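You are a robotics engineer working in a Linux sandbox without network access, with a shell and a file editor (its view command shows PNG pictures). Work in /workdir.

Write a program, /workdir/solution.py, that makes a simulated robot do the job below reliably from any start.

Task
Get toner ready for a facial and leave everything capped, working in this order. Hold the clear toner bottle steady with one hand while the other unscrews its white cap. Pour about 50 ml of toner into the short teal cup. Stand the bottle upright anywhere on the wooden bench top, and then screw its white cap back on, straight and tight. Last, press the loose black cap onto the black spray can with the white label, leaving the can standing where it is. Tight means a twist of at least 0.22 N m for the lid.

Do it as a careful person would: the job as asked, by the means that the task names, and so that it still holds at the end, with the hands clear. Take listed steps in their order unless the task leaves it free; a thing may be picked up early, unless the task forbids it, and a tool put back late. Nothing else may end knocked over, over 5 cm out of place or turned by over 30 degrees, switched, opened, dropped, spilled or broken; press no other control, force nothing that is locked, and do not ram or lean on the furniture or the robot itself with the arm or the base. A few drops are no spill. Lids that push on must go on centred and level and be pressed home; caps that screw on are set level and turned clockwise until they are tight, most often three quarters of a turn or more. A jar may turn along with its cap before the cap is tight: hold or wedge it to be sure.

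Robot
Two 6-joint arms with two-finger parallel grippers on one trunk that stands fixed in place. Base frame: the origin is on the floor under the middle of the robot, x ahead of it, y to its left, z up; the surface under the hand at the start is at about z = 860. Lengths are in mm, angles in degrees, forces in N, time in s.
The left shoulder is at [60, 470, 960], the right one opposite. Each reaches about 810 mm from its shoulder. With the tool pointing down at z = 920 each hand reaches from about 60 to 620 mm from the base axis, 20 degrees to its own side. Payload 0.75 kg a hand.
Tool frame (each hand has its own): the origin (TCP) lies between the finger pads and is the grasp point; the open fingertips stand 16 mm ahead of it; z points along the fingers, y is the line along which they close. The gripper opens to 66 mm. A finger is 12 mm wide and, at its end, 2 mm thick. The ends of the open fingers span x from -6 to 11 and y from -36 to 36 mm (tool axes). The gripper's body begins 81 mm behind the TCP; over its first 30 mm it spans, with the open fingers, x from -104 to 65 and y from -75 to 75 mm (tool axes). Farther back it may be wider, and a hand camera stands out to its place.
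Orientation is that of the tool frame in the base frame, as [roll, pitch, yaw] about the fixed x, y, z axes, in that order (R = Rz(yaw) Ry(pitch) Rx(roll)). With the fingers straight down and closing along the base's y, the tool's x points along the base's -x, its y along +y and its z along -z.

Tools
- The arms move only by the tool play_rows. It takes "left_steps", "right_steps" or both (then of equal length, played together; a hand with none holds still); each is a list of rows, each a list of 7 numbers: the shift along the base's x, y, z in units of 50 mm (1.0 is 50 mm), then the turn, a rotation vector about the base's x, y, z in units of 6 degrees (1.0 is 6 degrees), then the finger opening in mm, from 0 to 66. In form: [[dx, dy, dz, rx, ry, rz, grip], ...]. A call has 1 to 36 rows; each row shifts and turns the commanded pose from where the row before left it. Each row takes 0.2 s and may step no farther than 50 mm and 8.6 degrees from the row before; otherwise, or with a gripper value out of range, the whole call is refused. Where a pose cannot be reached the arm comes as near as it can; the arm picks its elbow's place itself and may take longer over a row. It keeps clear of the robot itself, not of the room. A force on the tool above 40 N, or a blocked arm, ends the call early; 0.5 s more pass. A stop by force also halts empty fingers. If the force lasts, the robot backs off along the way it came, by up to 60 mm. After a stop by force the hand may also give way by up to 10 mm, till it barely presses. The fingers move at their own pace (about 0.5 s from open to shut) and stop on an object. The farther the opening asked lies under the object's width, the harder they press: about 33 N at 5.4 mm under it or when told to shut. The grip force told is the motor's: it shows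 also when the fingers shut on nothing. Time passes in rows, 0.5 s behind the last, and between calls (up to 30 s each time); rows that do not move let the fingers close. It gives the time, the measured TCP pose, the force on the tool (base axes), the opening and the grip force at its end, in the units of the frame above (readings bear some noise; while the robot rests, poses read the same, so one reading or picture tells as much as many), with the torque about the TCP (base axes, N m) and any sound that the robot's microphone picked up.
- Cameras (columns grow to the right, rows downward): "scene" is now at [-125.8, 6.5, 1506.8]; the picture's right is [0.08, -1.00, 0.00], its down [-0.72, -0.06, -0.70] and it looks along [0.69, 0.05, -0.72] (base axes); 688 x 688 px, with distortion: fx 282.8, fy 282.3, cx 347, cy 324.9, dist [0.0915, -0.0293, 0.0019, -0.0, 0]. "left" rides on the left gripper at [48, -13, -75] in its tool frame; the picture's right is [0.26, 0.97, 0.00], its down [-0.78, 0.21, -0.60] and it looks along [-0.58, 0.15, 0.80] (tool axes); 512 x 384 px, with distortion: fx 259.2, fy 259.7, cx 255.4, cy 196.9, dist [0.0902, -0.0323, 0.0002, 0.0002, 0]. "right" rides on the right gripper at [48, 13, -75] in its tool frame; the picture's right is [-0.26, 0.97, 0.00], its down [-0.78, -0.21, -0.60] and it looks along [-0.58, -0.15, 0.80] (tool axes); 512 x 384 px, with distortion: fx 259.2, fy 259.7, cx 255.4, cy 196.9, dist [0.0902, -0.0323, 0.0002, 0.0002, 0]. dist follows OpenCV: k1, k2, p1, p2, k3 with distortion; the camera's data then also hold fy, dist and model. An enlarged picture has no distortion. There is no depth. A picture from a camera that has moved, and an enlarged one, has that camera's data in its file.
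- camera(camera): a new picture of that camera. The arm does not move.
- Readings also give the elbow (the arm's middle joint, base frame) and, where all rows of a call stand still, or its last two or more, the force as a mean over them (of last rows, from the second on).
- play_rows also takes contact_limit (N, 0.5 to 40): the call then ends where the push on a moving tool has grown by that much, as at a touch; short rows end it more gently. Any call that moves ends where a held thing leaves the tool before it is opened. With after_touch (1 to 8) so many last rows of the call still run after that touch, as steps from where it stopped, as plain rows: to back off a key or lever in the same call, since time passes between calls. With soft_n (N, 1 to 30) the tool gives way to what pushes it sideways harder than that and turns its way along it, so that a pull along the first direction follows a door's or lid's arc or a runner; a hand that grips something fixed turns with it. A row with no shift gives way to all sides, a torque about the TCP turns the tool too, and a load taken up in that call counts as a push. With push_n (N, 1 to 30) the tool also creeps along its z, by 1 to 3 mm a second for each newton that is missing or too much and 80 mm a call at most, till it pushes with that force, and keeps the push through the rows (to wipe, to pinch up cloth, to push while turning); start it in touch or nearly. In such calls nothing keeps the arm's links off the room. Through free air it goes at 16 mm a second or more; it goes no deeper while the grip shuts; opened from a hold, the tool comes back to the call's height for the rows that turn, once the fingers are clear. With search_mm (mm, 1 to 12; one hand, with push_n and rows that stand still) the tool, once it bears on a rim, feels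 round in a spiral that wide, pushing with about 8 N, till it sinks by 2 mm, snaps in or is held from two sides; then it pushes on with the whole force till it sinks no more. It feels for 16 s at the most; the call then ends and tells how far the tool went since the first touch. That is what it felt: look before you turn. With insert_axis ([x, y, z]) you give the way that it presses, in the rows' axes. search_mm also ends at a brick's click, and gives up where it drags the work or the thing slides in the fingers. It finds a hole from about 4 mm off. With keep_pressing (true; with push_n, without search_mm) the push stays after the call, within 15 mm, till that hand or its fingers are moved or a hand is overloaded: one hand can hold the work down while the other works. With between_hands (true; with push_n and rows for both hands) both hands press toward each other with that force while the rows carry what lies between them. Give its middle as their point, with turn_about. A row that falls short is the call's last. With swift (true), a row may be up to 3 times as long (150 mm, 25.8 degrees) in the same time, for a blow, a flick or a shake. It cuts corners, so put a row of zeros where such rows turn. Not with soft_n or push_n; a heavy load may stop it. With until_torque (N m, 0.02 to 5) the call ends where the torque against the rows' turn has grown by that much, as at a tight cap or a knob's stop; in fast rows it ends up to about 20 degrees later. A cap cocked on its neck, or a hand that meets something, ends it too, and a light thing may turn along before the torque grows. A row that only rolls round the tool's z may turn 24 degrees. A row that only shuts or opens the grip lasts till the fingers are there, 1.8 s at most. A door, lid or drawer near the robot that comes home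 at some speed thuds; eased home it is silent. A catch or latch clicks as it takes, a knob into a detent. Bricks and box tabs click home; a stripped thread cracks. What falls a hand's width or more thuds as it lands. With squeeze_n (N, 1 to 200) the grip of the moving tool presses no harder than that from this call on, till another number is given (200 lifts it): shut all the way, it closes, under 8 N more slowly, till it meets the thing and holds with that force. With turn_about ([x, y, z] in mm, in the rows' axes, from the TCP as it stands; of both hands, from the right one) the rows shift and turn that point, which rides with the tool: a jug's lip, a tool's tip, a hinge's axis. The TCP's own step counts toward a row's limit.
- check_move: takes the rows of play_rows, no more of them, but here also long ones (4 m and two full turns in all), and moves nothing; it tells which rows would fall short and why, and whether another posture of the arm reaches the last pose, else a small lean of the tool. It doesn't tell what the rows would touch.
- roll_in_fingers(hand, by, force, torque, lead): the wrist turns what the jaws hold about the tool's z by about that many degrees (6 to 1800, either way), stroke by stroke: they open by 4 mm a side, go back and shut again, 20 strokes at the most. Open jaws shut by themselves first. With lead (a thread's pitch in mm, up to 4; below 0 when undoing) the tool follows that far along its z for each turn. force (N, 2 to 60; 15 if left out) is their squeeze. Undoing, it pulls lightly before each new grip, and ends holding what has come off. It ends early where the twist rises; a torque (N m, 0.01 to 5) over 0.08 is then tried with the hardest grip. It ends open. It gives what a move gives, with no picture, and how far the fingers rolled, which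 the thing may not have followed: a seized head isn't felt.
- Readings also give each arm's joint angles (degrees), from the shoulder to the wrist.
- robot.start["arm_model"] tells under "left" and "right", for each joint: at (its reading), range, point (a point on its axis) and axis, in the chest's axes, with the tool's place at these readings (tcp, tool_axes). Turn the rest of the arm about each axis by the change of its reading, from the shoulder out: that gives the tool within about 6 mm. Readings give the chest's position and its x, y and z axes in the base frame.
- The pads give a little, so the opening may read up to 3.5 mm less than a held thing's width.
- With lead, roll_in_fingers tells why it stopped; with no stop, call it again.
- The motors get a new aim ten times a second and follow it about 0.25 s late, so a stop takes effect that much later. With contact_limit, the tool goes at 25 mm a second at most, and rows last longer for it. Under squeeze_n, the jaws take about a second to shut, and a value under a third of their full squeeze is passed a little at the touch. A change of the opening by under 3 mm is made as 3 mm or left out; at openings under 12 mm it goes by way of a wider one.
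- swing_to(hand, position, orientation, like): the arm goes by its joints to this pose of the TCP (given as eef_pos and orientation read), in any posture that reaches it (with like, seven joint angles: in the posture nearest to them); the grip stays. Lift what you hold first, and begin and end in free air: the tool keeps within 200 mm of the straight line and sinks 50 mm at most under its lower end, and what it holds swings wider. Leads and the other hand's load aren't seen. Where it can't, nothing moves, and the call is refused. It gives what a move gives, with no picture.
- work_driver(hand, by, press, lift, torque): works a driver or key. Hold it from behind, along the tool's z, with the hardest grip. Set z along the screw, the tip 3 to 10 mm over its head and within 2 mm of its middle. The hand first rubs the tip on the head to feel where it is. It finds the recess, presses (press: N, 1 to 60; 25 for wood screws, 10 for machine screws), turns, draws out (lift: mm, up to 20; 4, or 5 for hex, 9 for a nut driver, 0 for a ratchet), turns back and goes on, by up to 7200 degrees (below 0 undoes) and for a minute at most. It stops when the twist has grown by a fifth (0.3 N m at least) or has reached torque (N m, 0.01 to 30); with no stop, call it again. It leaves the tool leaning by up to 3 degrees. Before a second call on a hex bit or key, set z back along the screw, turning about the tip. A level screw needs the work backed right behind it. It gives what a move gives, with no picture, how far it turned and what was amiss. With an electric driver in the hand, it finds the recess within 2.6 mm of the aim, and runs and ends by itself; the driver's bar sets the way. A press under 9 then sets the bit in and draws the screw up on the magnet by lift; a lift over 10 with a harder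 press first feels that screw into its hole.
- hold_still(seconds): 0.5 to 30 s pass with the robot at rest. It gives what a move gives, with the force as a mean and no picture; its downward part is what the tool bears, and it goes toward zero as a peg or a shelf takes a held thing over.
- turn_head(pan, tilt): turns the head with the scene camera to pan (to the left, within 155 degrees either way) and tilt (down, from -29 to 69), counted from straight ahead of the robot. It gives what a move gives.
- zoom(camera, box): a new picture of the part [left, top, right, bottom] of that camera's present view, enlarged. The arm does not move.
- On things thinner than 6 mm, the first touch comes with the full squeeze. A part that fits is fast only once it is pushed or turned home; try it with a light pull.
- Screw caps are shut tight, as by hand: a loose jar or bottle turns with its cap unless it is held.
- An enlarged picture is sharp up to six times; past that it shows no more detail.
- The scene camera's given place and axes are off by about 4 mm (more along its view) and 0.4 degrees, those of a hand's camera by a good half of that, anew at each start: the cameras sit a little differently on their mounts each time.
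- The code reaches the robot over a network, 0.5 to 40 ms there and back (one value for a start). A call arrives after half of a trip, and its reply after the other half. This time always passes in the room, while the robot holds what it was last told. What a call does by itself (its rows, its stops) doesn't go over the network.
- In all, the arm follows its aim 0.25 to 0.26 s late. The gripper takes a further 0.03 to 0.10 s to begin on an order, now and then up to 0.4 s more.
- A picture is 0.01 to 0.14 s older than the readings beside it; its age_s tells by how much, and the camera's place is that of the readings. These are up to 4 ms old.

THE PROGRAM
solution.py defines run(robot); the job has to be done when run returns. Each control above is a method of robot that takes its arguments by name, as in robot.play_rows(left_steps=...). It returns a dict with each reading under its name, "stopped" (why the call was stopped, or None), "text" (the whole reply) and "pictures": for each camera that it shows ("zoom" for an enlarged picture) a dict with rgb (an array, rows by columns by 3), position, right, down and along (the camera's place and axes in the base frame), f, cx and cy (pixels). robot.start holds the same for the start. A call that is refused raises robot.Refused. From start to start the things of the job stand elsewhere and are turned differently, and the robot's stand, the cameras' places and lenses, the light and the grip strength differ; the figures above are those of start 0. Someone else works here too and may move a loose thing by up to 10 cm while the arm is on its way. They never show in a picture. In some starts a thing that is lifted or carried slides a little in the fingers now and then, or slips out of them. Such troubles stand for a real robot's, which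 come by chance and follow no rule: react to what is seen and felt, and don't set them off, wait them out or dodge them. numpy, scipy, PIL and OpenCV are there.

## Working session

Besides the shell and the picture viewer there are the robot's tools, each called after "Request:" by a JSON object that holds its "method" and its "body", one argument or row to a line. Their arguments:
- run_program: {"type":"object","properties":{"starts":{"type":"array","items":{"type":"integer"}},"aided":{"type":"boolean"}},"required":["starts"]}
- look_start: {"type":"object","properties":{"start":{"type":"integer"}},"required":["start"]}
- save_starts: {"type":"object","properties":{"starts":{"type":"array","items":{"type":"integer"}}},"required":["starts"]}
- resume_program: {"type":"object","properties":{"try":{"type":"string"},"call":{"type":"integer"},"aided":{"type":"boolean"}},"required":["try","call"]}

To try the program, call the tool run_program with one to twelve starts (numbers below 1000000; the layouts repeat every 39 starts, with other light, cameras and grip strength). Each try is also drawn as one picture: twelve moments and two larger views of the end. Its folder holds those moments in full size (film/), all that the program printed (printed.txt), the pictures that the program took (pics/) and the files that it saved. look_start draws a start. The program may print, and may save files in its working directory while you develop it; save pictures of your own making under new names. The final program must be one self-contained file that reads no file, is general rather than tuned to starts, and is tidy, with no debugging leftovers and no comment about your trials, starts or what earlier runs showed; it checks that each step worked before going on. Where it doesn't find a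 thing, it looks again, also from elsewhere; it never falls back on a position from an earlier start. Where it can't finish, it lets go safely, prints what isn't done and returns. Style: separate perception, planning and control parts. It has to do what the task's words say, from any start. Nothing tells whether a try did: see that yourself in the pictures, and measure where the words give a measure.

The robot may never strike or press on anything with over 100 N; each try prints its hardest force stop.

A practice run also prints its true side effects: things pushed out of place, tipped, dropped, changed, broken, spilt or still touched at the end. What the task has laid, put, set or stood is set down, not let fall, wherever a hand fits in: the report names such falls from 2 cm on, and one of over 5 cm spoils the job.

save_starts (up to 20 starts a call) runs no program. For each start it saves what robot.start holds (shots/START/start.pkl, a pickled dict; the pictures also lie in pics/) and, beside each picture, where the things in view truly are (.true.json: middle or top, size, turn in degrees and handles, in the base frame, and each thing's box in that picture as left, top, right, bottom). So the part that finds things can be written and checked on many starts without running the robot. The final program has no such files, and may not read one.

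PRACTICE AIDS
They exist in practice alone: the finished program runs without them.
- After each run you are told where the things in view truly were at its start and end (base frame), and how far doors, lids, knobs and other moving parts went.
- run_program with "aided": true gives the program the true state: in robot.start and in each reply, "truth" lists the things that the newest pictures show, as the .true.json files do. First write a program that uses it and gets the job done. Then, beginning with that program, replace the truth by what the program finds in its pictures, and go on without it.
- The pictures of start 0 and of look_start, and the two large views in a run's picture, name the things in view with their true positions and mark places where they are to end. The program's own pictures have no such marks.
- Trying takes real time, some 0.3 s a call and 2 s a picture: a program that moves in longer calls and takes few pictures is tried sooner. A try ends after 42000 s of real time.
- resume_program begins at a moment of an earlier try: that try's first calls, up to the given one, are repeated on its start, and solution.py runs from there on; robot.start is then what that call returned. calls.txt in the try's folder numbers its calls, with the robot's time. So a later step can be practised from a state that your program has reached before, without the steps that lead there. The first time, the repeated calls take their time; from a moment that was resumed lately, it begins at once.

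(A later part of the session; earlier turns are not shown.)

```bash
cd /workdir/dev; wc -l src/*.py; cat src/a_geom.py
```

```text
   295 src/a_geom.py
   196 src/b_bench.py
   186 src/c_shapes.py
   111 src/d_find.py
   165 src/d_world.py
   349 src/e_plan.py
   184 src/f_rig.py
   193 src/g_hands.py
   265 src/h_job.py
    81 src/z_dbg.py
  2025 total
"""Toner for a facial: uncap the bottle, pour 50 ml, recap it, then cap the spray can.

Parts: geometry, perception, planning, control, and the job itself.
Lengths are in mm, angles in degrees, and all poses are in the robot's base frame.
"""
from collections import namedtuple

import cv2
import numpy as np
from scipy import ndimage
from scipy.optimize import brentq, least_squares
from scipy.spatial.transform import Rotation

BENCH_Z = 860.0
UP = np.array([0.0, 0.0, 1.0])
HANDS = ("left", "right")
OTHER = {"left": "right", "right": "left"}
OPEN, SHUT = 66.0, 0.0


class Trouble(Exception):
    """A step did not work out."""


class Stopped(Trouble):
    """The robot ended a motion early."""


# ======================================================================================
# Geometry
# ======================================================================================

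def unit(v):
    v = np.asarray(v, float)
    return v / np.linalg.norm(v, axis=-1, keepdims=True)


def turn(vector):
    """Rotation matrix of a rotation vector in degrees."""
    return cv2.Rodrigues(np.radians(np.asarray(vector, float)))[0]


def turn_vector(matrix):
    return Rotation.from_matrix(matrix).as_rotvec(degrees=True)


def turn_between(a, b):
    """The smallest rotation that takes direction a to direction b."""
    axis = np.cross(a, b)
    return turn(axis / (np.linalg.norm(axis) + 1e-12) * angle_between(a, b))


def angle_between(a, b):
    return np.degrees(np.arctan2(np.linalg.norm(np.cross(a, b)), np.dot(a, b)))


def about_y(angle):
    c, s = np.cos(np.radians(angle)), np.sin(np.radians(angle))
    return np.array([[c, 0, s], [0, 1, 0], [-s, 0, c]])


def about_z(angle):
    c, s = np.cos(np.radians(angle)), np.sin(np.radians(angle))
    return np.array([[c, -s, 0], [s, c, 0], [0, 0, 1]])


def heading(v):
    return np.degrees(np.arctan2(v[1], v[0]))


def on_bench(xy, height=0.0):
    return np.array([xy[0], xy[1], BENCH_Z + height])


def box_distance(excess):
    """Signed distance from a box, given how far a point exceeds it along each axis."""
    return np.linalg.norm(np.maximum(excess, 0), axis=-1) + np.minimum(excess.max(-1), 0)


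def tool_axes(azimuth, pitch, roll=0.0):
    """Tool frame that points along `azimuth` and `pitch` below level; its fingers close level at roll 0."""
    return about_z(azimuth) @ about_y(90 + pitch) @ about_z(roll)


class Pose(namedtuple("Pose", "p R")):
    """A frame: origin p, and its axes as the columns of R."""

    def __matmul__(self, other):
        return Pose(self.p + self.R @ other.p, self.R @ other.R)

    def inverse(self):
        return Pose(-self.R.T @ self.p, self.R.T)

    def apply(self, points):
        return self.p + np.asarray(points, float) @ self.R.T

    def shifted(self, shift):
        return Pose(self.p + shift, self.R)

    def turned(self, rotation, pivot):
        return Pose(pivot + rotation @ (self.p - pivot), rotation @ self.R)

    def step_to(self, other):
        """Shift and rotation vector that lead to another pose."""
        return np.r_[other.p - self.p, turn_vector(other.R @ self.R.T)]

    def gap_to(self, other):
        step = self.step_to(other)
        return np.linalg.norm(step[:3]), np.linalg.norm(step[3:])

    def line_to(self, other, mm=20.0, degrees=5.0):
        """Evenly spaced poses on the straight way to another pose, that one included."""
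        step, gap = self.step_to(other), self.gap_to(other)
        n = int(max(1, np.ceil(gap[0] / mm), np.ceil(gap[1] / degrees)))
        return [Pose(self.p + step[:3] * k / n, turn(step[3:] * k / n) @ self.R) for k in range(1, n + 1)]

    @property
    def axis(self):
        return self.R[:, 2]

    @property
    def azimuth(self):
        """Where a tool with level jaws points, seen from above."""
        return heading(self.R[:, 1]) - 90


def small_motion(x):
    return Pose(np.asarray(x[:3], float), turn(x[3:6]))


def standing(xy, height=0.0, azimuth=0.0):
    return Pose(on_bench(xy, height), about_z(azimuth))


def joint_line(a, b, step):
    """Evenly spaced joint readings from a to b, b included."""
    return list(np.linspace(a, b, int(np.abs(b - a).max() / step) + 2)[1:])


class Arm:
    """Kinematics of one arm. `error` holds what calibration finds: joint zeros, base, camera mount."""

    JOINTS = [0, 1, 3, 4, 5, 6]
    COMPLIANCE = np.array([0.2, 0.24, 0.12, 0.42, 0.42, 0.42])  # degrees per N m
    ERROR_SPREAD = np.r_[1.5, 1.0, 1.0, 3.0, 3.0, 3.0, [1.5] * 3, [0.4] * 3, [2.3] * 3, [0.25] * 3]

    def __init__(self, start, hand):
        model = start["arm_model"][hand]
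        points = np.array(model["point"])[self.JOINTS]
        at = np.array(model["at"])[self.JOINTS]
        upper = points[2] - points[1]
        self.hand = hand
        self.side = 1.0 if hand == "left" else -1.0
        self.sign = np.array([-self.side, 1, 1, -self.side, 1, -self.side])
        self.limits = np.array(model["range"])[self.JOINTS]
        self.shoulder = np.array(start["chest position"]) + points[1] @ np.array(start["chest axes"])
        self.upper = np.linalg.norm(upper)
        self.fore = np.linalg.norm(points[4] - points[2])
        self.tool = np.linalg.norm(np.array(model["tcp"]) - points[4])
        outward = about_z(self.sign[0] * at[0])[:, 0]
        self.crank = np.degrees(np.arctan2(upper @ outward, upper[2])) - at[1]
        self.error = np.zeros(18)

    def chain(self, q):
        """Tool pose, elbow and wrist of an arm without errors."""
        q = q * self.sign
        swivel = about_z(q[0])
        forearm = swivel @ about_y(q[1] + q[2])
        elbow = self.shoulder + self.upper * (swivel @ about_y(q[1] + self.crank))[:, 2]
        wrist = elbow + self.fore * forearm[:, 2]
        axes = forearm @ about_z(q[3]) @ about_y(q[4]) @ about_z(q[5])
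        return Pose(wrist + self.tool * axes[:, 2], axes), elbow, wrist

    def read_pose(self, q):
        return self.chain(q)[0]

    def unread(self, read_pose, near):
        """The joints, close to `near`, that are read as this pose."""
        return least_squares(lambda q: np.r_[self.read_pose(q).step_to(read_pose) * [1, 1, 1, 5, 5, 5], 0.1 * (q - near)],
                             near, max_nfev=4).x

    def _base(self, error):
        motion = small_motion(error[6:12])
        return Pose(motion.p + self.shoulder - motion.R @ self.shoulder, motion.R)

    def true_pose(self, q, error=None):
        error = self.error if error is None else error
        return self._base(error) @ self.read_pose(q + error[:6])

    def correction(self, q, error=None):
        """The motion that takes the tool from where it is read to where it truly is."""
        return self.true_pose(q, error) @ self.read_pose(q).inverse()

    def camera_pose(self, q, given, error=None):
        error = self.error if error is None else error
        return self.correction(q, error) @ given @ small_motion(error[12:])

    def drag(self, q):
        """By how much a joint's command leads it, against friction and weight, as it turns down and up."""
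        pose, elbow, wrist = self.chain(q)
        outward = about_z(self.sign[0] * q[0])[:, 0]
        load = outward @ (0.0083 * (elbow - self.shoulder) + 0.011 * (wrist - self.shoulder) + 0.62 * pose.axis)
        droop = 0.62 * np.cross(UP, pose.axis) @ (pose.R @ about_z(-self.sign[5] * q[5]))[:, 1]
        low = [-0.15, -0.5 - 0.28 * load, -0.75, -0.12, -0.1 - 0.7 * max(droop, 0), -0.08]
        high = [0.12, 0.25 - 0.085 * load, -0.03, 0.12, 0.05 - 0.4 * droop, 0.08]
        return np.array(low), np.array(high)

    def give(self, q, force):
        """By how much more the commands must lead the joints for the tool to exert a force."""
        pose = self.read_pose(q)
        levers = np.array([self.read_pose(q + 0.01 * joint).p - pose.p for joint in np.eye(6)]) / np.radians(0.01)
        return self.COMPLIANCE * (levers @ force) / 1000

    def postures(self, pose, margin=3.0):
        """All joint readings at which the tool truly has this pose."""
        pose = self._base(self.error).inverse() @ pose
        wrist = pose.p - self.tool * pose.axis - self.shoulder
        reach = np.linalg.norm(wrist)
        if not 120 < reach < self.upper + self.fore - 3:
            return []
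        rise = np.degrees(np.arctan2(np.hypot(wrist[0], wrist[1]), wrist[2]))
        at_shoulder = np.degrees(np.arccos((self.upper ** 2 + reach ** 2 - self.fore ** 2) / (2 * self.upper * reach)))
        at_wrist = np.degrees(np.arccos((self.fore ** 2 + reach ** 2 - self.upper ** 2) / (2 * self.fore * reach)))
        swivel, lift = heading(wrist), rise - at_shoulder - self.crank
        m = (about_z(swivel) @ about_y(rise + at_wrist)).T @ pose.R
        bend = np.degrees(np.arccos(np.clip(m[2, 2], -1, 1)))
        options = []
        for s in (1, -1):
            q = np.array([swivel, lift, rise + at_wrist - lift, heading(s * m[:2, 2]), s * bend,
                          heading([-s * m[2, 0], s * m[2, 1]])]) * self.sign - self.error[:6]
            if np.all(q > self.limits[:, 0] + margin) and np.all(q < self.limits[:, 1] - margin):
                options.append(q)
        return options

    def solve(self, pose, near, margin=3.0):
        return min(self.postures(pose, margin), key=lambda q: np.abs(q - near).sum(), default=None)

    def trace(self, poses, start, jump=30.0, margin=3.0):
        """Joint readings along a path, or None where it leaves the reach or the posture."""
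        path = [start]
        for pose in poses:
            q = self.solve(pose, path[-1], margin)
            if q is None or np.abs(q - path[-1]).max() > jump:
                return None
            path.append(q)
        return path[1:]


class View:
    """A picture and the pose of its camera (x right, y down, z along)."""

    def __init__(self, picture, pose=None):
        self.picture = picture
        self.rgb = picture["rgb"]
        self.size = np.array(self.rgb.shape[1::-1])
        self.focal = np.array([picture["f"], picture.get("fy", picture["f"])])
        self.centre = np.array([picture["cx"], picture["cy"]])
        self.dist = np.array(picture.get("dist", np.zeros(5)), float)
        u, _, vt = np.linalg.svd(np.column_stack([picture["right"], picture["down"], picture["along"]]))
        self.given = Pose(np.array(picture["position"], float), u @ vt)
        self.pose = self.given if pose is None else pose

    def at(self, pose):
        return View(self.picture, pose)

    def project(self, points):
        d = (np.asarray(points, float) - self.pose.p) @ self.pose.R
        depth = np.maximum(d[..., 2], 1e-3)
        x, y = d[..., 0] / depth, d[..., 1] / depth
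        k1, k2, p1, p2 = self.dist[:4]
        r2 = np.minimum(x * x + y * y, 3.0)
        gain = 1 + r2 * (k1 + r2 * k2)
        bent = [x * gain + 2 * p1 * x * y + p2 * (r2 + 2 * x * x), y * gain + p1 * (r2 + 2 * y * y) + 2 * p2 * x * y]
        return np.stack(bent, -1) * self.focal + self.centre

    def inside(self, pixels, border=1.0):
        return np.all((pixels > border) & (pixels < self.size - 1 - border), axis=-1)

    def rays(self, pixels):
        pixels = np.asarray(pixels, float)
        matrix = np.array([[self.focal[0], 0, self.centre[0]], [0, self.focal[1], self.centre[1]], [0, 0, 1]])
        flat = cv2.undistortPoints(pixels.reshape(-1, 1, 2), matrix, self.dist).reshape(pixels.shape)
        return unit(np.concatenate([flat, np.ones(pixels.shape[:-1] + (1,))], -1) @ self.pose.R.T)

    def sample(self, points, image=None):
        """The image's values at a 2-d array of points in space, and which of them lie in the picture."""
        pixels = np.clip(self.project(points), -1e4, 1e4).astype(np.float32)
        values = cv2.remap(self.rgb if image is None else image, pixels[..., 0], pixels[..., 1], cv2.INTER_LINEAR)
        return values, self.inside(pixels)


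def meet_level(origin, rays, z):
    return origin + rays * ((z - origin[2]) / rays[..., 2:])
```

```bash
cd /workdir/dev; cat src/e_plan.py
```

```text
# ======================================================================================
# Planning: grasps, spots, ways and the pour, by reach and clearance
# ======================================================================================

# How a thing is taken: TCP height, run-in along the fingers, opening before, and opening read when held.
Grasp = namedtuple("Grasp", "height run_in opening width")
GRASPS = {BOTTLE: Grasp(66, 80, OPEN, 47.5), OPEN_BOTTLE: Grasp(66, 80, OPEN, 47.5),
          LID: Grasp(20.5, 45, 46, 28.2), CAP: Grasp(34, 70, OPEN, 41.9)}
HOLD_PITCH = 10        # low enough for the other hand to turn above the bottle
LIFT = 30              # things are lifted straight by this much before they are carried
CAP_HOVER, CAP_REST = 134.0, 91.5
LEAST_CLEARANCE, AMPLE_CLEARANCE = 6.0, 30.0

# A hand, the joints at which its straight approach begins, and the tool pose at which that ends.
Approach = namedtuple("Approach", "hand joints tool")


def grasp_pose(shape, place, azimuth, pitch):
    return Pose(place.apply([0, 0, GRASPS[shape].height]), tool_axes(azimuth, pitch))


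def backed(tool, distance):
    return tool.shifted(-distance * tool.axis)


def nominal_load(shape, pitch):
    return Load(shape, grasp_pose(shape, standing((0, 0)), 0, pitch).inverse() @ standing((0, 0)))


def holding(load, xy, height, azimuth):
    """The tool pose, pointing along `azimuth`, at which a held thing is upright at this place."""
    hand = load.grip.inverse()
    return standing(xy, height, azimuth - hand.azimuth) @ hand


def strain(q):
    """How awkward a posture is: wrist nearly straight, arm nearly stretched, or a joint near its end."""
    return 0.5 * (max(0, 28 - abs(q[4])) + max(0, 35 - q[2]) + max(0, abs(q[3]) - 115) + max(0, abs(q[5]) - 145))


def plan_of(verdict):
    return verdict and verdict[2]


def best_of(options, judge):
    """The best plan among options (cost, arguments...). `judge` gives (clearance, further cost, plan) or None."""
    best, best_worth = None, -np.inf
    for cost, *arguments in sorted(options, key=lambda option: option[0]):
        if AMPLE_CLEARANCE - cost <= best_worth:
            break
        verdict = judge(*arguments)
        if verdict and verdict[0] >= LEAST_CLEARANCE:
            worth = min(verdict[0], AMPLE_CLEARANCE) - cost - verdict[1]
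            if worth > best_worth:
                best, best_worth = verdict[2], worth
    return best


class Pour(namedtuple("Pour", "cup azimuth side heights path")):
    """The bottle tips about the level line along `azimuth`, to one `side`, with its lip over the cup."""

    TILTS = (35, 50, 65, 80, 95, 110)
    hand = "left"

    @property
    def joints(self):
        return self.path[0]

    def tool(self, load, tilt, height=None):
        height = np.interp(tilt, self.TILTS, self.heights) if height is None else height
        along = about_z(self.azimuth)[:, 0]
        forward = self.side * np.cross(along, UP)
        lip = self.cup.p - 8 * forward + height * UP
        upright = holding(load, lip - 11 * forward, height - MOUTH, self.azimuth)
        return upright.turned(turn(self.side * tilt * along), lip)


class Planner:
    def __init__(self, rig, world):
        self.rig, self.world, self.arms = rig, world, rig.arms

    # ---- checks

    def radial(self, hand, point):
        return heading(point[:2] - self.arms[hand].shoulder[:2])

    def reach(self, hand, point):
        return np.linalg.norm(point[:2] - self.arms[hand].shoulder[:2])

    def clearance(self, bodies, ignored=(), others=(), aloft=False):
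        """The least gap between an arm in these states and the bench, things, clutter and other arms."""
        middles, radii = (np.concatenate(part) for part in zip(*[body.balls() for body in bodies]))
        ends = np.concatenate([np.r_[body.finger_points(), body.load_points()] for body in bodies])
        floor = (middles[:, 2] - radii).min() + 8 if not aloft else min((middles[:, 2] - radii).min(), ends[:, 2].min()) + 5
        points, radii = np.r_[middles, ends], np.r_[radii, np.zeros(len(ends))]
        gaps = [self.world.distance(points, ignored), self.world.clutter.distance(points) + 6]
        gaps += [other.distance(points) for other in others]
        return min(floor - BENCH_Z, (np.min(gaps, 0) - radii).min())

    def path(self, hand, poses, bend=0):
        """Joints along straight moves through these poses, with the wrist well bent (to one side, if given)."""
        arm, paths = self.arms[hand], []
        line = [pose for a, b in zip(poses, poses[1:]) for pose in a.line_to(b, 30, 10)]
        for first in arm.postures(poses[0]):
            rest = arm.trace(line, first, jump=25) if first[4] * bend >= 0 else None
            if rest is not None and min(abs(q[4]) for q in [first, *rest]) > 11 and np.abs([first, *rest]).max() < 168:
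                paths.append([first, *rest])
        return min(paths, key=lambda path: abs(path[0][3]) + abs(path[0][5]), default=None)

    def assess(self, hand, poses, width, load=None, bend=0, ignored=(), others=()):
        """Clearance, strain and joints of straight moves through these poses; None if they can't be made."""
        path = self.path(hand, poses, bend)
        if path is None:
            return None
        bodies = [Body(self.arms[hand], q, width, load) for q in path]
        return self.clearance(bodies, ignored, others), max(map(strain, path)), path

    def bend(self, hand):
        return np.sign(self.rig.joints(hand)[4])

    # ---- ways through free air

    def raised(self, hand, q, level):
        """Joints in the same posture with the TCP at least `level` above the bench."""
        arm = self.arms[hand]
        pose = arm.true_pose(q)
        rise = BENCH_Z + level - pose.p[2]
        if rise <= 0:
            return q
        higher = arm.solve(pose.shifted(rise * UP), q)
        if higher is not None and higher[4] * np.sign(q[4]) > 14 and np.abs(higher - q).max() < 50:
            return higher
        return q - np.degrees(rise / max(self.reach(hand, pose.p), 300)) * np.eye(6)[1]

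    def route(self, hand, goal, lowest=40):
        """Four joint readings from here to `goal`: up, across and down, no higher than needed."""
        arm, start, load = self.arms[hand], self.rig.joints(hand), self.world.loads[hand]
        others = [self.world.body(OTHER[hand])]

        def bodies(path):
            return [Body(arm, q, self.rig.width(hand), load) for q in path]

        def gap(path):
            return self.clearance(bodies(path), (), others, aloft=True)

        for wish in (25, 12):
            first, last = min(wish, gap([start]) - 4), min(wish, gap([goal]) - 4)
            across = 50 if start[4] * goal[4] < 0 else wish
            for level in range(lowest, 441, 40):
                way = [start, self.raised(hand, start, level), self.raised(hand, goal, level), goal]
                legs = [[a, *joint_line(a, b, 2.5)] for a, b in zip(way, way[1:])]
                if gap(legs[1]) < across or gap(legs[0]) < first or gap(legs[2]) < last:
                    continue
                if load is None or max(angle_between((body.tool @ load.grip).axis, UP) for body in bodies(legs[1])) < 45 \
                        or load.shape is not OPEN_BOTTLE:
                    return way
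        raise Trouble(f"there is no clear way for the {hand} hand")

    # ---- taking and setting down

    def taking(self, hand, shape, place, azimuth, pitch, bend=0, others=()):
        tool, grasp = grasp_pose(shape, place, azimuth, pitch), GRASPS[shape]
        verdict = self.assess(hand, [backed(tool, grasp.run_in), tool, tool.shifted(LIFT * UP)], grasp.opening,
                              None, bend, (shape,), others)
        return verdict and (*verdict[:2], Approach(hand, verdict[2][0], tool))

    def setting(self, hand, load, xy, azimuth, bend, others=()):
        tool, grasp = holding(load, xy, 0, azimuth), GRASPS[load.shape]
        down = self.assess(hand, [tool.shifted(LIFT * UP), tool], grasp.opening, load, bend, (load.shape,), others)
        away = down and self.assess(hand, [tool, backed(tool, grasp.run_in)], grasp.opening, None, bend, (load.shape,), others)
        return away and (min(down[0], away[0]), max(down[1], away[1]), Approach(hand, down[2][0], tool))

    def take(self, hand, shape, pitches, bend=0):
        """How to take a standing thing; the first of the pitches is preferred."""
        place = self.world.places[shape]
        others = [self.world.body(OTHER[hand])]
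        return best_of([(0.1 * abs(aside) + 0.6 * abs(pitch - pitches[0]), self.radial(hand, place.p) + aside, pitch)
                        for aside in range(-80, 81, 10) for pitch in pitches],
                       lambda azimuth, pitch: self.taking(hand, shape, place, azimuth, pitch, bend, others))

    def spots(self, room):
        """Points of the bench top with this much free room around them."""
        x, y = np.meshgrid(np.arange(self.world.clutter.front + 85, 600, 20), np.arange(-380, 400, 20))
        points = np.c_[x.ravel(), y.ravel(), np.full(x.size, BENCH_Z + 10)]
        return points[np.minimum(self.world.distance(points), self.world.clutter.distance(points)) > room]

    def put_aside(self, hand):
        """Where and how to set the held thing down, near by and out of the way."""
        load, here = self.world.loads[hand], self.rig.pose(hand)
        others, bend = [self.world.body(OTHER[hand])], self.bend(hand)
        spots = self.spots(load.shape.radius + 30)
        crowding = np.maximum(0, 110 - np.minimum(self.world.distance(spots), others[0].distance(spots + 50 * UP)))
        return best_of([(0.03 * np.linalg.norm((spot - here.p)[:2]) + 0.3 * crowd + 0.05 * max(0, self.reach(hand, spot) - 450)
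                         + 0.1 * abs(aside), spot, self.radial(hand, spot) + aside)
                        for spot, crowd in zip(spots, crowding) for aside in (-40, -20, 0, 20, 40)],
                       lambda spot, azimuth: self.setting(hand, load, spot, azimuth, bend, others))

    # ---- the bottle

    def turning(self, xy, holder, wound=75):
        """How the right hand comes down on the bottle's neck, wound up for a stroke, while `holder` has the bottle."""
        tool = Pose(on_bench(xy, LID_SEAT + GRASPS[LID].height), tool_axes(self.radial("right", xy) - wound, 90))
        verdict = self.assess("right", [backed(tool, GRASPS[LID].run_in), tool], GRASPS[LID].opening,
                              ignored=(BOTTLE, OPEN_BOTTLE), others=[holder])
        return verdict and (*verdict[:2], Approach("right", verdict[2][0], tool))

    def steadied(self, shape, xy, azimuth):
        """Judges a hold on a standing bottle that lets the right hand work on its cap, in the scene camera's view."""
        hold = self.taking("left", shape, standing(xy), azimuth, HOLD_PITCH, -1)
        if not hold or hold[0] < LEAST_CLEARANCE:
            return None
        holder = Body(self.arms["left"], self.arms["left"].solve(hold[2].tool, hold[2].joints), GRASPS[BOTTLE].width)
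        turning = self.turning(xy, holder)
        seen = visible_share(COLLAR, standing(xy, COLLAR_SEAT), self.rig.lens("scene"), self.world.hider((shape,), [holder]))
        return turning and seen > 0.6 and (min(hold[0], turning[0] + 15), hold[1] + turning[1] + 60 * (1 - seen), hold[2])

    def steadying(self, shape):
        """How to hold the bottle where it stands; None if that is no place to work on it."""
        xy = self.world.places[shape].p
        if not 300 < self.reach("right", xy) < 575 or self.world.distance(xy + 40 * UP, (shape,)) < shape.radius + 20:
            return None
        return best_of([(0.1 * abs(aside), self.radial("left", xy) + aside) for aside in range(-45, 46, 15)],
                       lambda azimuth: self.steadied(shape, xy, azimuth))

    def work_spot(self):
        """Where and how to stand the held bottle to work on it."""
        load, bend = self.world.loads["left"], self.bend("left")
        spots = self.spots(load.shape.radius + 28)
        spots = spots[[330 < self.reach("right", spot) < 560 for spot in spots]]
        crowding = np.maximum(0, 90 - self.world.distance(spots))

        def judge(spot, azimuth):
            setting = self.setting("left", load, spot, azimuth, bend)
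            hold = setting and setting[0] > LEAST_CLEARANCE and self.steadied(load.shape, spot, azimuth)
            return hold and (min(setting[0], hold[0] - 4), setting[1] + hold[1] + self.hindrance(spot), setting[2])

        return best_of([(0.04 * abs(self.reach("right", spot) - 480) + 0.03 * max(0, self.reach("left", spot) - 600)
                         + 0.2 * crowd + 0.1 * abs(aside), spot, self.radial("left", spot) + aside)
                        for spot, crowd in zip(spots, crowding) for aside in range(-45, 46, 15)], judge)

    def hindrance(self, spot):
        """How much a bottle at this spot would be in the right hand's way to the can and its cap."""
        cost = 0.0
        for shape in {CAN, CAP} & set(self.world.places):
            place = self.world.places[shape].p
            behind, aside, _ = (place - spot) @ about_z(self.radial("right", place))
            cost += 0.2 * max(0, 100 - abs(aside)) * (0 < behind < 170)
        return cost

    def lid_azimuth(self, xy):
        """How to turn the hand with the white cap over the neck so that the scene camera sees cap and collar."""
        load, scene, holder = self.world.loads["right"], self.rig.lens("scene"), self.world.body("left")

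        def judge(azimuth):
            tool = holding(load, xy, MOUTH + 3, azimuth)
            verdict = self.assess("right", [tool.shifted(LIFT * UP), tool], GRASPS[LID].width, bend=self.bend("right"))
            if verdict is None:
                return None
            hidden = self.world.hider((OPEN_BOTTLE,), [holder, Body(self.arms["right"], verdict[2][-1], GRASPS[LID].width)])
            seen = visible_share(LID, tool @ load.grip, scene, hidden) + visible_share(COLLAR, standing(xy, COLLAR_SEAT), scene, hidden)
            return AMPLE_CLEARANCE, 40 * (2 - seen), Approach("right", verdict[2][0], tool)

        return best_of([(0.05 * abs(wound - 80), self.radial("right", xy) + wound) for wound in range(-60, 141, 10)], judge)

    # ---- the pour

    def pour(self):
        load, cup, bend = self.world.loads["left"], self.world.places[CUP], self.bend("left")
        skin = np.r_[Body.SKIN, load.grip.apply(load.shape.skin)]

        def lip_height(plan, tilt):
            lowest = plan.tool(load, tilt, 92).apply(skin)
            for rise in range(0, 120, 5):
                points = lowest + rise * UP
                if points[:, 2].min() > BENCH_Z + 16 and CUP.distance(points - cup.p).min() > 13:
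                    break
            return 92 + rise

        def judge(azimuth, side, extra):
            plan = Pour(cup, azimuth, side, None, None)
            plan = plan._replace(heights=[lip_height(plan, tilt) + extra for tilt in Pour.TILTS])
            verdict = self.assess("left", [plan.tool(load, tilt) for tilt in Pour.TILTS], GRASPS[BOTTLE].width, load, bend, (CUP,))
            return verdict and (*verdict[:2], plan._replace(path=verdict[2]))

        return best_of([(0.08 * abs(aside) + 8 * (side < 0) + 0.5 * extra, self.radial("left", cup.p) + aside, side, extra)
                        for aside in range(-90, 91, 10) for side in (1, -1) for extra in (0, 20, 45)], judge)

    def viewpoint(self, hand, target, elevations, points, others):
        """Joints at which a hand's camera sees these points, from near the first of the elevations."""
        arm, lens = self.arms[hand], self.rig.lens(hand)
        mount = self.rig.pose(hand).inverse() @ lens.pose
        rays = lens.rays([(lens.centre[0], row) for row in (90, 190, 270)]) @ lens.pose.R

        def judge(elevation, distance, azimuth, ray, spin):
            sight = tool_axes(azimuth, elevation, spin)
            camera = Pose(target - distance * sight[:, 2], sight @ turn_between(mount.R @ ray, UP) @ mount.R)
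            q = arm.solve(camera @ mount.inverse(), np.zeros(6), margin=8)
            if q is None or abs(q[4]) < 14:
                return None
            body = Body(arm, q, OPEN)
            seen = 1 - self.world.hider((CUP,), [body, *others])(sight_lines(points, camera.p)).any(1).mean()
            return seen > 0.6 and (self.clearance([body], (), others) - 25, strain(q) + 40 * (1 - seen), q)

        return best_of([(0.8 * abs(elevation - elevations[0]) + 0.02 * distance + 0.1 * abs(aside) + 0.02 * abs(spin) + k,
                         elevation, distance, self.radial(hand, target) + aside, ray, spin)
                        for elevation in elevations for distance in (260, 340, 420, 500) for aside in (-40, -20, 0, 20, 40)
                        for k, ray in enumerate(rays) for spin in (-150, -110, -60, 0, 60, 110, 150)], judge)

    def watch(self, pour):
        """Joints at which the right camera looks into the cup, past the pouring bottle."""
        cup, load = pour.cup, self.world.loads["left"]
        others = [Body(self.arms["left"], q, GRASPS[BOTTLE].width, load) for q in pour.path[2::3]]
        inside = cup.apply(CUP.wall([CUP.height], np.arange(0, 360, 30)) * [0.8, 0.8, 1])
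        behind = (inside - cup.p) @ about_z(self.radial("right", cup.p))[:, 0]
        return self.viewpoint("right", cup.p + 45 * UP, (52, 48, 44, 40, 37), inside[behind < 8], others)

    # ---- the can

    def capping(self, hand, load, azimuth, bend, others=()):
        can = self.world.places[CAN].p
        tool = holding(load, can, CAP_REST, azimuth)
        down = self.assess(hand, [holding(load, can, CAP_HOVER + 20, azimuth), tool], OPEN, load, bend, (CAN, CAP), others)
        away = down and self.assess(hand, [tool, backed(tool, GRASPS[CAP].run_in)], OPEN, None, bend, (CAN, CAP), others)
        return away and (min(down[0], away[0]), max(down[1], away[1]), Approach(hand, down[2][0], tool))

    def cap_over_can(self, hand):
        load, bend, others = self.world.loads[hand], self.bend(hand), [self.world.body(OTHER[hand])]
        return best_of([(0.1 * abs(aside), self.radial(hand, self.world.places[CAN].p) + aside) for aside in range(-70, 71, 10)],
                       lambda azimuth: self.capping(hand, load, azimuth, bend, others))

    def take_cap(self):
        """Which hand takes the black cap, and how, so that it can also press it onto the can."""
        cap, can = self.world.places[CAP], self.world.places[CAN]

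        def judge(hand, pitch, bend):
            def keep(verdict):
                return verdict and (*verdict[:2], verdict)

            asides, load = range(-70, 71, 10), nominal_load(CAP, pitch)
            taking = best_of([(0.1 * abs(aside), self.radial(hand, cap.p) + aside) for aside in asides],
                             lambda azimuth: keep(self.taking(hand, CAP, cap, azimuth, pitch, bend)))
            capping = taking and best_of([(0.1 * abs(aside), self.radial(hand, can.p) + aside) for aside in asides],
                                         lambda azimuth: keep(self.capping(hand, load, azimuth, bend)))
            return capping and (min(taking[0], capping[0]), max(taking[1], capping[1]), taking[2])

        return best_of([(0.15 * abs(pitch - 60) + 0.01 * self.reach(hand, can.p), hand, pitch, bend)
                        for hand in HANDS for pitch in (75, 67, 60, 52, 45, 38, 32, 28) for bend in (1, -1)], judge)
```

```bash
cd /workdir/dev; cat src/f_rig.py src/g_hands.py
```

```text
# ======================================================================================
# Control: motions and pictures in true coordinates
# ======================================================================================

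ROW_UNITS = np.repeat([50.0, 6.0], 3)
ROWS_PER_CALL = 36


def pose_read(reading, hand):
    axes = Rotation.from_euler("xyz", reading[hand + "_orientation"], degrees=True).as_matrix()
    return Pose(np.array(reading[hand + "_eef_pos"]), axes)


class Rig:
    """The robot with its calibration applied."""

    def __init__(self, robot):
        self.robot, self.reading = robot, robot.start
        self.arms = {hand: Arm(robot.start, hand) for hand in HANDS}
        self.calibration = Calibration(self.arms)
        self.opening = dict.fromkeys(HANDS, OPEN)
        self.command = {hand: self.read_pose(hand) for hand in HANDS}
        self.pictures = robot.start["pictures"]
        self.mounts = {hand: self.read_pose(hand).inverse() @ View(self.pictures[hand]).given for hand in HANDS}
        self.sounds = ""

    # ---- readings

    def joints(self, hand):
        return np.array(self.reading[hand + "_joint angles"])[Arm.JOINTS]

    def fine_joints(self, hand):
        return self.arms[hand].unread(self.read_pose(hand), self.joints(hand))

    def read_pose(self, hand):
        return pose_read(self.reading, hand)

    def pose(self, hand):
        return self.arms[hand].correction(self.joints(hand)) @ self.read_pose(hand)

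    def width(self, hand):
        return self.reading[hand + "_grip_width"]

    def force(self, hand):
        return np.array(self.reading[hand + "_contact_force"])

    def twist(self, hand):
        """The torque that resists a clockwise turn of the hand."""
        return -np.dot(self.reading[hand + "_torque"], self.read_pose(hand).axis)

    # ---- motions

    def call(self, control, **arguments):
        reply = getattr(self.robot, control)(**arguments)
        self.sounds += "".join(line for line in reply["text"].splitlines() if line.startswith("heard"))
        if "left_eef_pos" in reply:
            self.reading = reply
        return reply

    def wait(self, seconds):
        self.call("hold_still", seconds=seconds)

    def play(self, hand, poses):
        """Commands poses, as the robot reads them, a row each."""
        for first in range(0, len(poses), ROWS_PER_CALL):
            way = [self.command[hand], *poses[first:first + ROWS_PER_CALL]]
            rows = [[*(a.step_to(b) / ROW_UNITS).tolist(), self.opening[hand]] for a, b in zip(way, way[1:])]
            reply = self.call("play_rows", **{hand + "_steps": rows})
            if reply["stopped"] or "out of reach" in reply["text"]:
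                self.command[hand] = self.read_pose(hand)
                raise Stopped(f"the {hand} arm stopped: {reply['stopped'] or 'out of reach'}")
            self.command[hand] = way[-1]

    def lead(self, hand):
        """The joints, and by how much their commands lead them."""
        q = self.fine_joints(hand)
        return q, self.arms[hand].unread(self.command[hand], q) - q

    def play_joints(self, hand, path, nudge=False):
        """Plays a path of joint readings, each command leading its joint by the drag that it will meet."""
        arm, poses = self.arms[hand], [self.command[hand]]
        start, lead = self.lead(hand)
        for before, q in zip([start, *path], path):
            low, high = arm.drag(q)
            if nudge:
                lead = np.clip(lead + 0.7 * (q - before), low - 0.6, high + 0.6)
            else:
                lead = np.clip(lead + 6 * (q - before), low, high)
            poses += poses[-1].line_to(arm.read_pose(q + lead), 45, 8)
        self.play(hand, poses[1:])

    def swing(self, hand, q):
        pose = self.arms[hand].read_pose(q)
        reply = self.call("swing_to", hand=hand, position=pose.p.tolist(), like=np.insert(q, 2, 0.0).tolist(),
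                          orientation=Rotation.from_matrix(pose.R).as_euler("xyz", degrees=True).tolist())
        self.command[hand] = self.read_pose(hand) if reply["stopped"] else pose
        if reply["stopped"]:
            raise Stopped(f"the {hand} arm stopped: {reply['stopped']}")

    def glide(self, hand, goal, pace=6.0):
        """Goes by the joints through free air, at up to `pace` degrees a row."""
        start, way = self.joints(hand), [goal]
        if start[4] * goal[4] < 0:
            try:
                return self.swing(hand, goal)
            except self.robot.Refused:  # rows get past the straight wrist only while it is not rolled
                way = [start * [1, 1, 1, 0, 1, 0], goal * [1, 1, 1, 0, 1, 0], goal]
        self.play_joints(hand, [q for a, b in zip([start, *way], way) for q in joint_line(a, b, pace)])
        if np.abs(self.joints(hand) - goal).max() > 1.5:  # the robot's aim is not the one kept here: set it anew
            self.swing(hand, goal)

    def follow(self, hand, poses):
        path = self.arms[hand].trace(poses, self.joints(hand), margin=0.0)
        if path is None:
            raise Trouble(f"the {hand} arm cannot follow its path")
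        self.play_joints(hand, path)

    def move(self, hand, goal, mm=12.0, within=None):
        """Straight move at up to `mm` a row; with `within` the rest error is then worked off."""
        self.follow(hand, self.pose(hand).line_to(goal, mm))
        if within:
            self.settle(hand, goal, within)

    def settle(self, hand, goal, within):
        """Nudges the hand till it is `within` mm of the goal sideways, and about twice that in height."""
        for _ in range(8):
            path = self.arms[hand].trace([goal], self.joints(hand), jump=8, margin=0.0)
            if path is None or np.linalg.norm(self.pose(hand).step_to(goal) * [1, 1, 0.4, 0.5, 0.5, 0.5]) < within:
                return
            self.play_joints(hand, path, nudge=True)

    def roll(self, hand, angle, rise=0.0, rate=12.0, about=Pose(np.zeros(3), about_y(180))):
        """Turns the hand anticlockwise about the z axis of `about` (tool's frame), rising along it."""
        count = int(np.ceil(abs(angle) / rate))
        self.play(hand, [self.command[hand] @ about @ Pose(rise * k * UP, about_z(angle * k)) @ about.inverse()
                         for k in np.arange(1, count + 1) / count])

    def lean(self, hand, tool, newtons):
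        """Presses down harder by so much, keeping the hand over the place of `tool` and turned like it."""
        arm, (q, lead) = self.arms[hand], self.lead(hand)
        here = arm.true_pose(q)
        path = arm.trace([Pose(np.r_[tool.p[:2], here.p[2]], tool.R)], q, jump=8, margin=0.0)
        if path is None:
            raise Trouble(f"the {hand} hand has slid off")
        aim = arm.read_pose(q + lead + arm.give(q, -newtons * UP) + 0.6 * (path[0] - q))
        self.play(hand, self.command[hand].line_to(aim, 3, 1))

    def relax(self, hand):
        """Takes the pressure off: commands the hand to stay where it is."""
        arm, (q, lead) = self.arms[hand], self.lead(hand)
        self.play(hand, self.command[hand].line_to(arm.read_pose(q + np.mean(arm.drag(q), 0)), 5, 1))

    def grip(self, hand, opening):
        if opening != self.opening[hand]:
            self.opening[hand] = float(opening)
            self.play(hand, [self.command[hand]] * 3)

    # ---- pictures

    def _view(self, camera, picture):
        if camera == "scene":
            return self.calibration.scene_view(picture)
        return self.calibration.hand_view(camera, self.joints(camera), picture)

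    def picture(self, camera):
        return self._view(camera, self.call("camera", camera=camera)["pictures"][camera])

    def lens(self, camera):
        """What the camera would see now, without taking a picture."""
        view = self._view(camera, self.pictures[camera])
        if camera == "scene":
            return view
        return view.at(self.arms[camera].camera_pose(self.joints(camera), self.read_pose(camera) @ self.mounts[camera]))

    def zoom(self, camera, point, radius):
        """An enlarged picture of a ball in space."""
        lens = self.lens(camera)
        pixels = lens.project(point + radius * np.r_[lens.pose.R.T[:2], -lens.pose.R.T[:2]])
        half = lens.size / 2 * np.clip(np.max(np.ptp(pixels, axis=0) / lens.size), 1 / 6, 1)
        middle = np.clip((pixels.min(0) + pixels.max(0)) / 2, half, lens.size - half)
        box = np.clip(np.r_[middle - half, middle + half], 0, np.r_[lens.size, lens.size])
        return self._view(camera, self.call("zoom", camera=camera, box=box.tolist())["pictures"]["zoom"])


# ======================================================================================
# Control: finding, taking and setting down
# ======================================================================================

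class Hands:
    """Handles the things on the bench, and keeps the world in step with what it does."""

    PARKED = np.array([-28.0, -29, 100, 0, 109, -28])
    # Outlooks of the left hand, mirrored for the right one: x, y, z, turn from straight out, pitch and roll.
    OUTLOOKS = [(200, 590, 1150, -28, 90, 0), (400, 480, 1130, 0, 80, 0), (330, 330, 1090, 0, 90, -60), (300, 60, 1090, 0, 90, 0), (420, 160, 1090, 0, 80, 90),
                (330, 40, 1090, 0, 80, -90), (400, 60, 1130, 20, 25, 100), (330, 180, 1130, -25, 20, -120),
                (440, 300, 1110, -20, 45, 120)]

    def __init__(self, robot):
        self.rig = Rig(robot)
        self.world = World(self.rig)
        self.eyes, self.planner = Eyes(self.rig, self.world), Planner(self.rig, self.world)

    # ---- looking about

    def outlooks(self, hand):
        arm = self.rig.arms[hand]
        for x, y, z, aside, pitch, roll in self.OUTLOOKS:
            point = np.array([x, y * arm.side, z])
            axes = tool_axes(self.planner.radial(hand, point) + aside * arm.side, pitch, roll * arm.side)
            q = arm.solve(Pose(point, axes), np.array([45, 0, 100, 0, 60 if pitch > 40 else -30, roll]))
            if q is not None:
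                yield q

    def survey(self):
        """Calibrates arms and cameras against the bench, and finds the things of the job and the clutter."""
        rig, calibration, shots = self.rig, self.rig.calibration, []
        for hand in HANDS:
            rig.swing(hand, self.PARKED)
        tiles = self.eyes.tiles()
        calibration.grain_map = GrainMap(tiles)
        for hand in HANDS:
            for q in self.outlooks(hand):
                try:
                    rig.swing(hand, q)
                except rig.robot.Refused:
                    continue
                rig.wait(0.5)
                shots.append((hand, rig.joints(hand), rig.picture(hand).picture))
                calibration.add(*shots[-1])
            rig.swing(hand, self.PARKED)
            if calibration.count(hand) < 3:
                raise Trouble(f"the {hand} camera could not be matched to the bench")
        tiles = [calibration.scene_view(tile.picture) for tile in tiles]
        self.world.clutter = Clutter(tiles + [calibration.hand_view(*shot) for shot in shots])
        for shape in (BOTTLE, CUP, CAN, CAP):
            self.note(shape, self.eyes.search(shape, tiles, Eyes.TILES, 130))
        self.world.clutter.settle(self.world.places)

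    def note(self, shape, guess):
        """Takes a close look at a likely place of a thing; tells whether it is there."""
        pose = guess and self.eyes.look(shape, guess, ("scene", *HANDS))
        if pose:
            self.world.places[shape] = pose
        return bool(pose)

    def find(self, shape):
        """Looks for a thing near its last place, then with the arms out of the way, then from the hands."""
        last = self.world.places.get(shape)
        if last and self.note(shape, self.eyes.search_around(shape, last.p)):
            return
        for hand in HANDS:
            self.stand_back(hand)
        if not self.note(shape, self.eyes.search(shape, self.eyes.tiles(), Eyes.TILES, 130)) and not self.find_by_hand(shape):
            raise Trouble(f"the {shape.name} is not to be found")
        self.world.clutter.settle({shape: self.world.places[shape]})

    def find_by_hand(self, shape):
        for hand in HANDS:
            if not self.world.loads[hand]:
                for q in self.outlooks(hand):
                    self.travel(hand, q, lowest=200)
                    view = self.rig.picture(hand)
                    centre = meet_level(view.pose.p, view.pose.axis, BENCH_Z)
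                    if view.pose.axis[2] < -0.5 and self.note(shape, self.eyes.search(shape, [view], [centre], 200)):
                        return True
                self.stand_back(hand)
        return False

    def refresh(self, target=None):
        """Checks that things are where they were, the target closely; finds those that aren't, and tells if any."""
        moved = self.eyes.doubtful(target)
        if target:
            last = self.world.places.get(target)
            if not self.note(target, last) or last.gap_to(self.world.places[target])[0] > 4:
                moved.append(target)
        lasts = dict(self.world.places)
        for shape in moved:
            self.find(shape)
        return target in moved or any(lasts[shape].gap_to(self.world.places[shape])[0] > 8 for shape in moved)

    # ---- moving

    def travel(self, hand, goal, lowest=40):
        way = self.planner.route(hand, goal, lowest)
        for start, end in zip(way, way[1:]):
            if np.abs(end - start).max() > 0.3:
                self.rig.glide(hand, end, 3.0 if self.world.loads[hand] else 6.0)

    def stand_back(self, hand):
        """Takes an arm out of the scene camera's way, unless it is steadying something."""
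        if not self.world.loads[hand]:
            self.travel(hand, self.PARKED, lowest=200)
        elif not self.steadies(hand):
            q = self.planner.raised(hand, self.rig.joints(hand), 200)
            self.travel(hand, np.r_[min(q[0], max(q[0] - 30, 5)), q[1:]], lowest=200)

    def steadies(self, hand):
        return bool(self.world.loads[hand]) and self.world.held_pose(hand).p[2] < BENCH_Z + 6

    def approach(self, plan, target=None):
        """Takes a hand to the beginning of a plan, and plans anew if things have moved meanwhile."""
        self.refresh(target)
        for _ in range(4):
            way = plan()
            if way is None:
                raise Trouble(f"there is no room to get at {'the ' + target.name if target else 'a free spot'}")
            self.travel(way.hand, way.joints)
            if not self.refresh(target):
                return way
        raise Trouble("things keep moving")

    # ---- taking and setting down

    def close(self, hand, shape):
        self.rig.grip(hand, SHUT)
        if not self.grips(hand, shape):
            raise Trouble(f"the {hand} hand has missed the {shape.name}")

    def grips(self, hand, shape):
        return abs(self.rig.width(hand) - GRASPS[shape].width) < 3.5

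    def take(self, shape, plan):
        """Closes a hand on a standing thing; gives that hand."""
        rig, grasp = self.rig, GRASPS[shape]
        way = self.approach(plan, shape)
        hand, place = way.hand, self.world.places[shape]
        rig.grip(hand, grasp.opening)
        rig.move(hand, Pose(place.apply([0, 0, grasp.height]), way.tool.R), mm=10, within=1.0)
        self.close(hand, shape)
        tool = rig.pose(hand)
        grip = tool.inverse() @ Pose(self.world.places.pop(shape).p, about_z(tool.azimuth) @ place.R)
        self.world.loads[hand] = Load(shape, Pose(grip.p * [1, 0, 1], grip.R))
        return hand

    def lift(self, hand, height=LIFT):
        self.rig.move(hand, self.rig.pose(hand).shifted(height * UP), mm=8)
        self.check_hold(hand)

    def check_hold(self, hand, cameras=("scene",)):
        shape = self.world.loads[hand].shape
        if not self.grips(hand, shape):
            raise Trouble(f"the {shape.name} has left the {hand} hand")
        return self.eyes.check_grip(hand, cameras)

    def set_down(self, hand, plan):
        """Stands the held thing on the bench and draws the hand back."""
        way = self.approach(plan)
        spot = (way.tool @ self.world.loads[hand].grip).p
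        self.check_hold(hand)
        self.rig.move(hand, holding(self.world.loads[hand], spot, -1.5, way.tool.azimuth), mm=4)
        shape = self.world.loads[hand].shape
        self.release(hand)
        self.refresh(shape)

    def release(self, hand):
        """Opens the hand and draws it back along its fingers."""
        load = self.world.loads[hand]
        if load:
            self.world.places[load.shape] = standing(self.world.held_pose(hand).p)
            self.world.loads[hand] = None
        self.rig.grip(hand, OPEN)
        tool, joints = self.rig.pose(hand), self.rig.joints(hand)
        for distance in (80, 60, 45, 25) if tool.axis[2] > -0.95 else (45, 25):
            if self.rig.arms[hand].trace(tool.line_to(backed(tool, distance)), joints, jump=20):
                return self.rig.move(hand, backed(tool, distance))

    def let_go(self):
        """Sets down whatever is held, and takes both hands clear."""
        for hand in ("right", "left"):
            if self.world.loads[hand] and self.grips(hand, self.world.loads[hand].shape) and not self.steadies(hand):
                self.set_down(hand, lambda: self.planner.put_aside(hand))
            elif self.rig.pose(hand).p[2] < BENCH_Z + 200 or self.world.loads[hand]:
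                self.release(hand)
            self.rig.grip(hand, OPEN)
            self.stand_back(hand)
```

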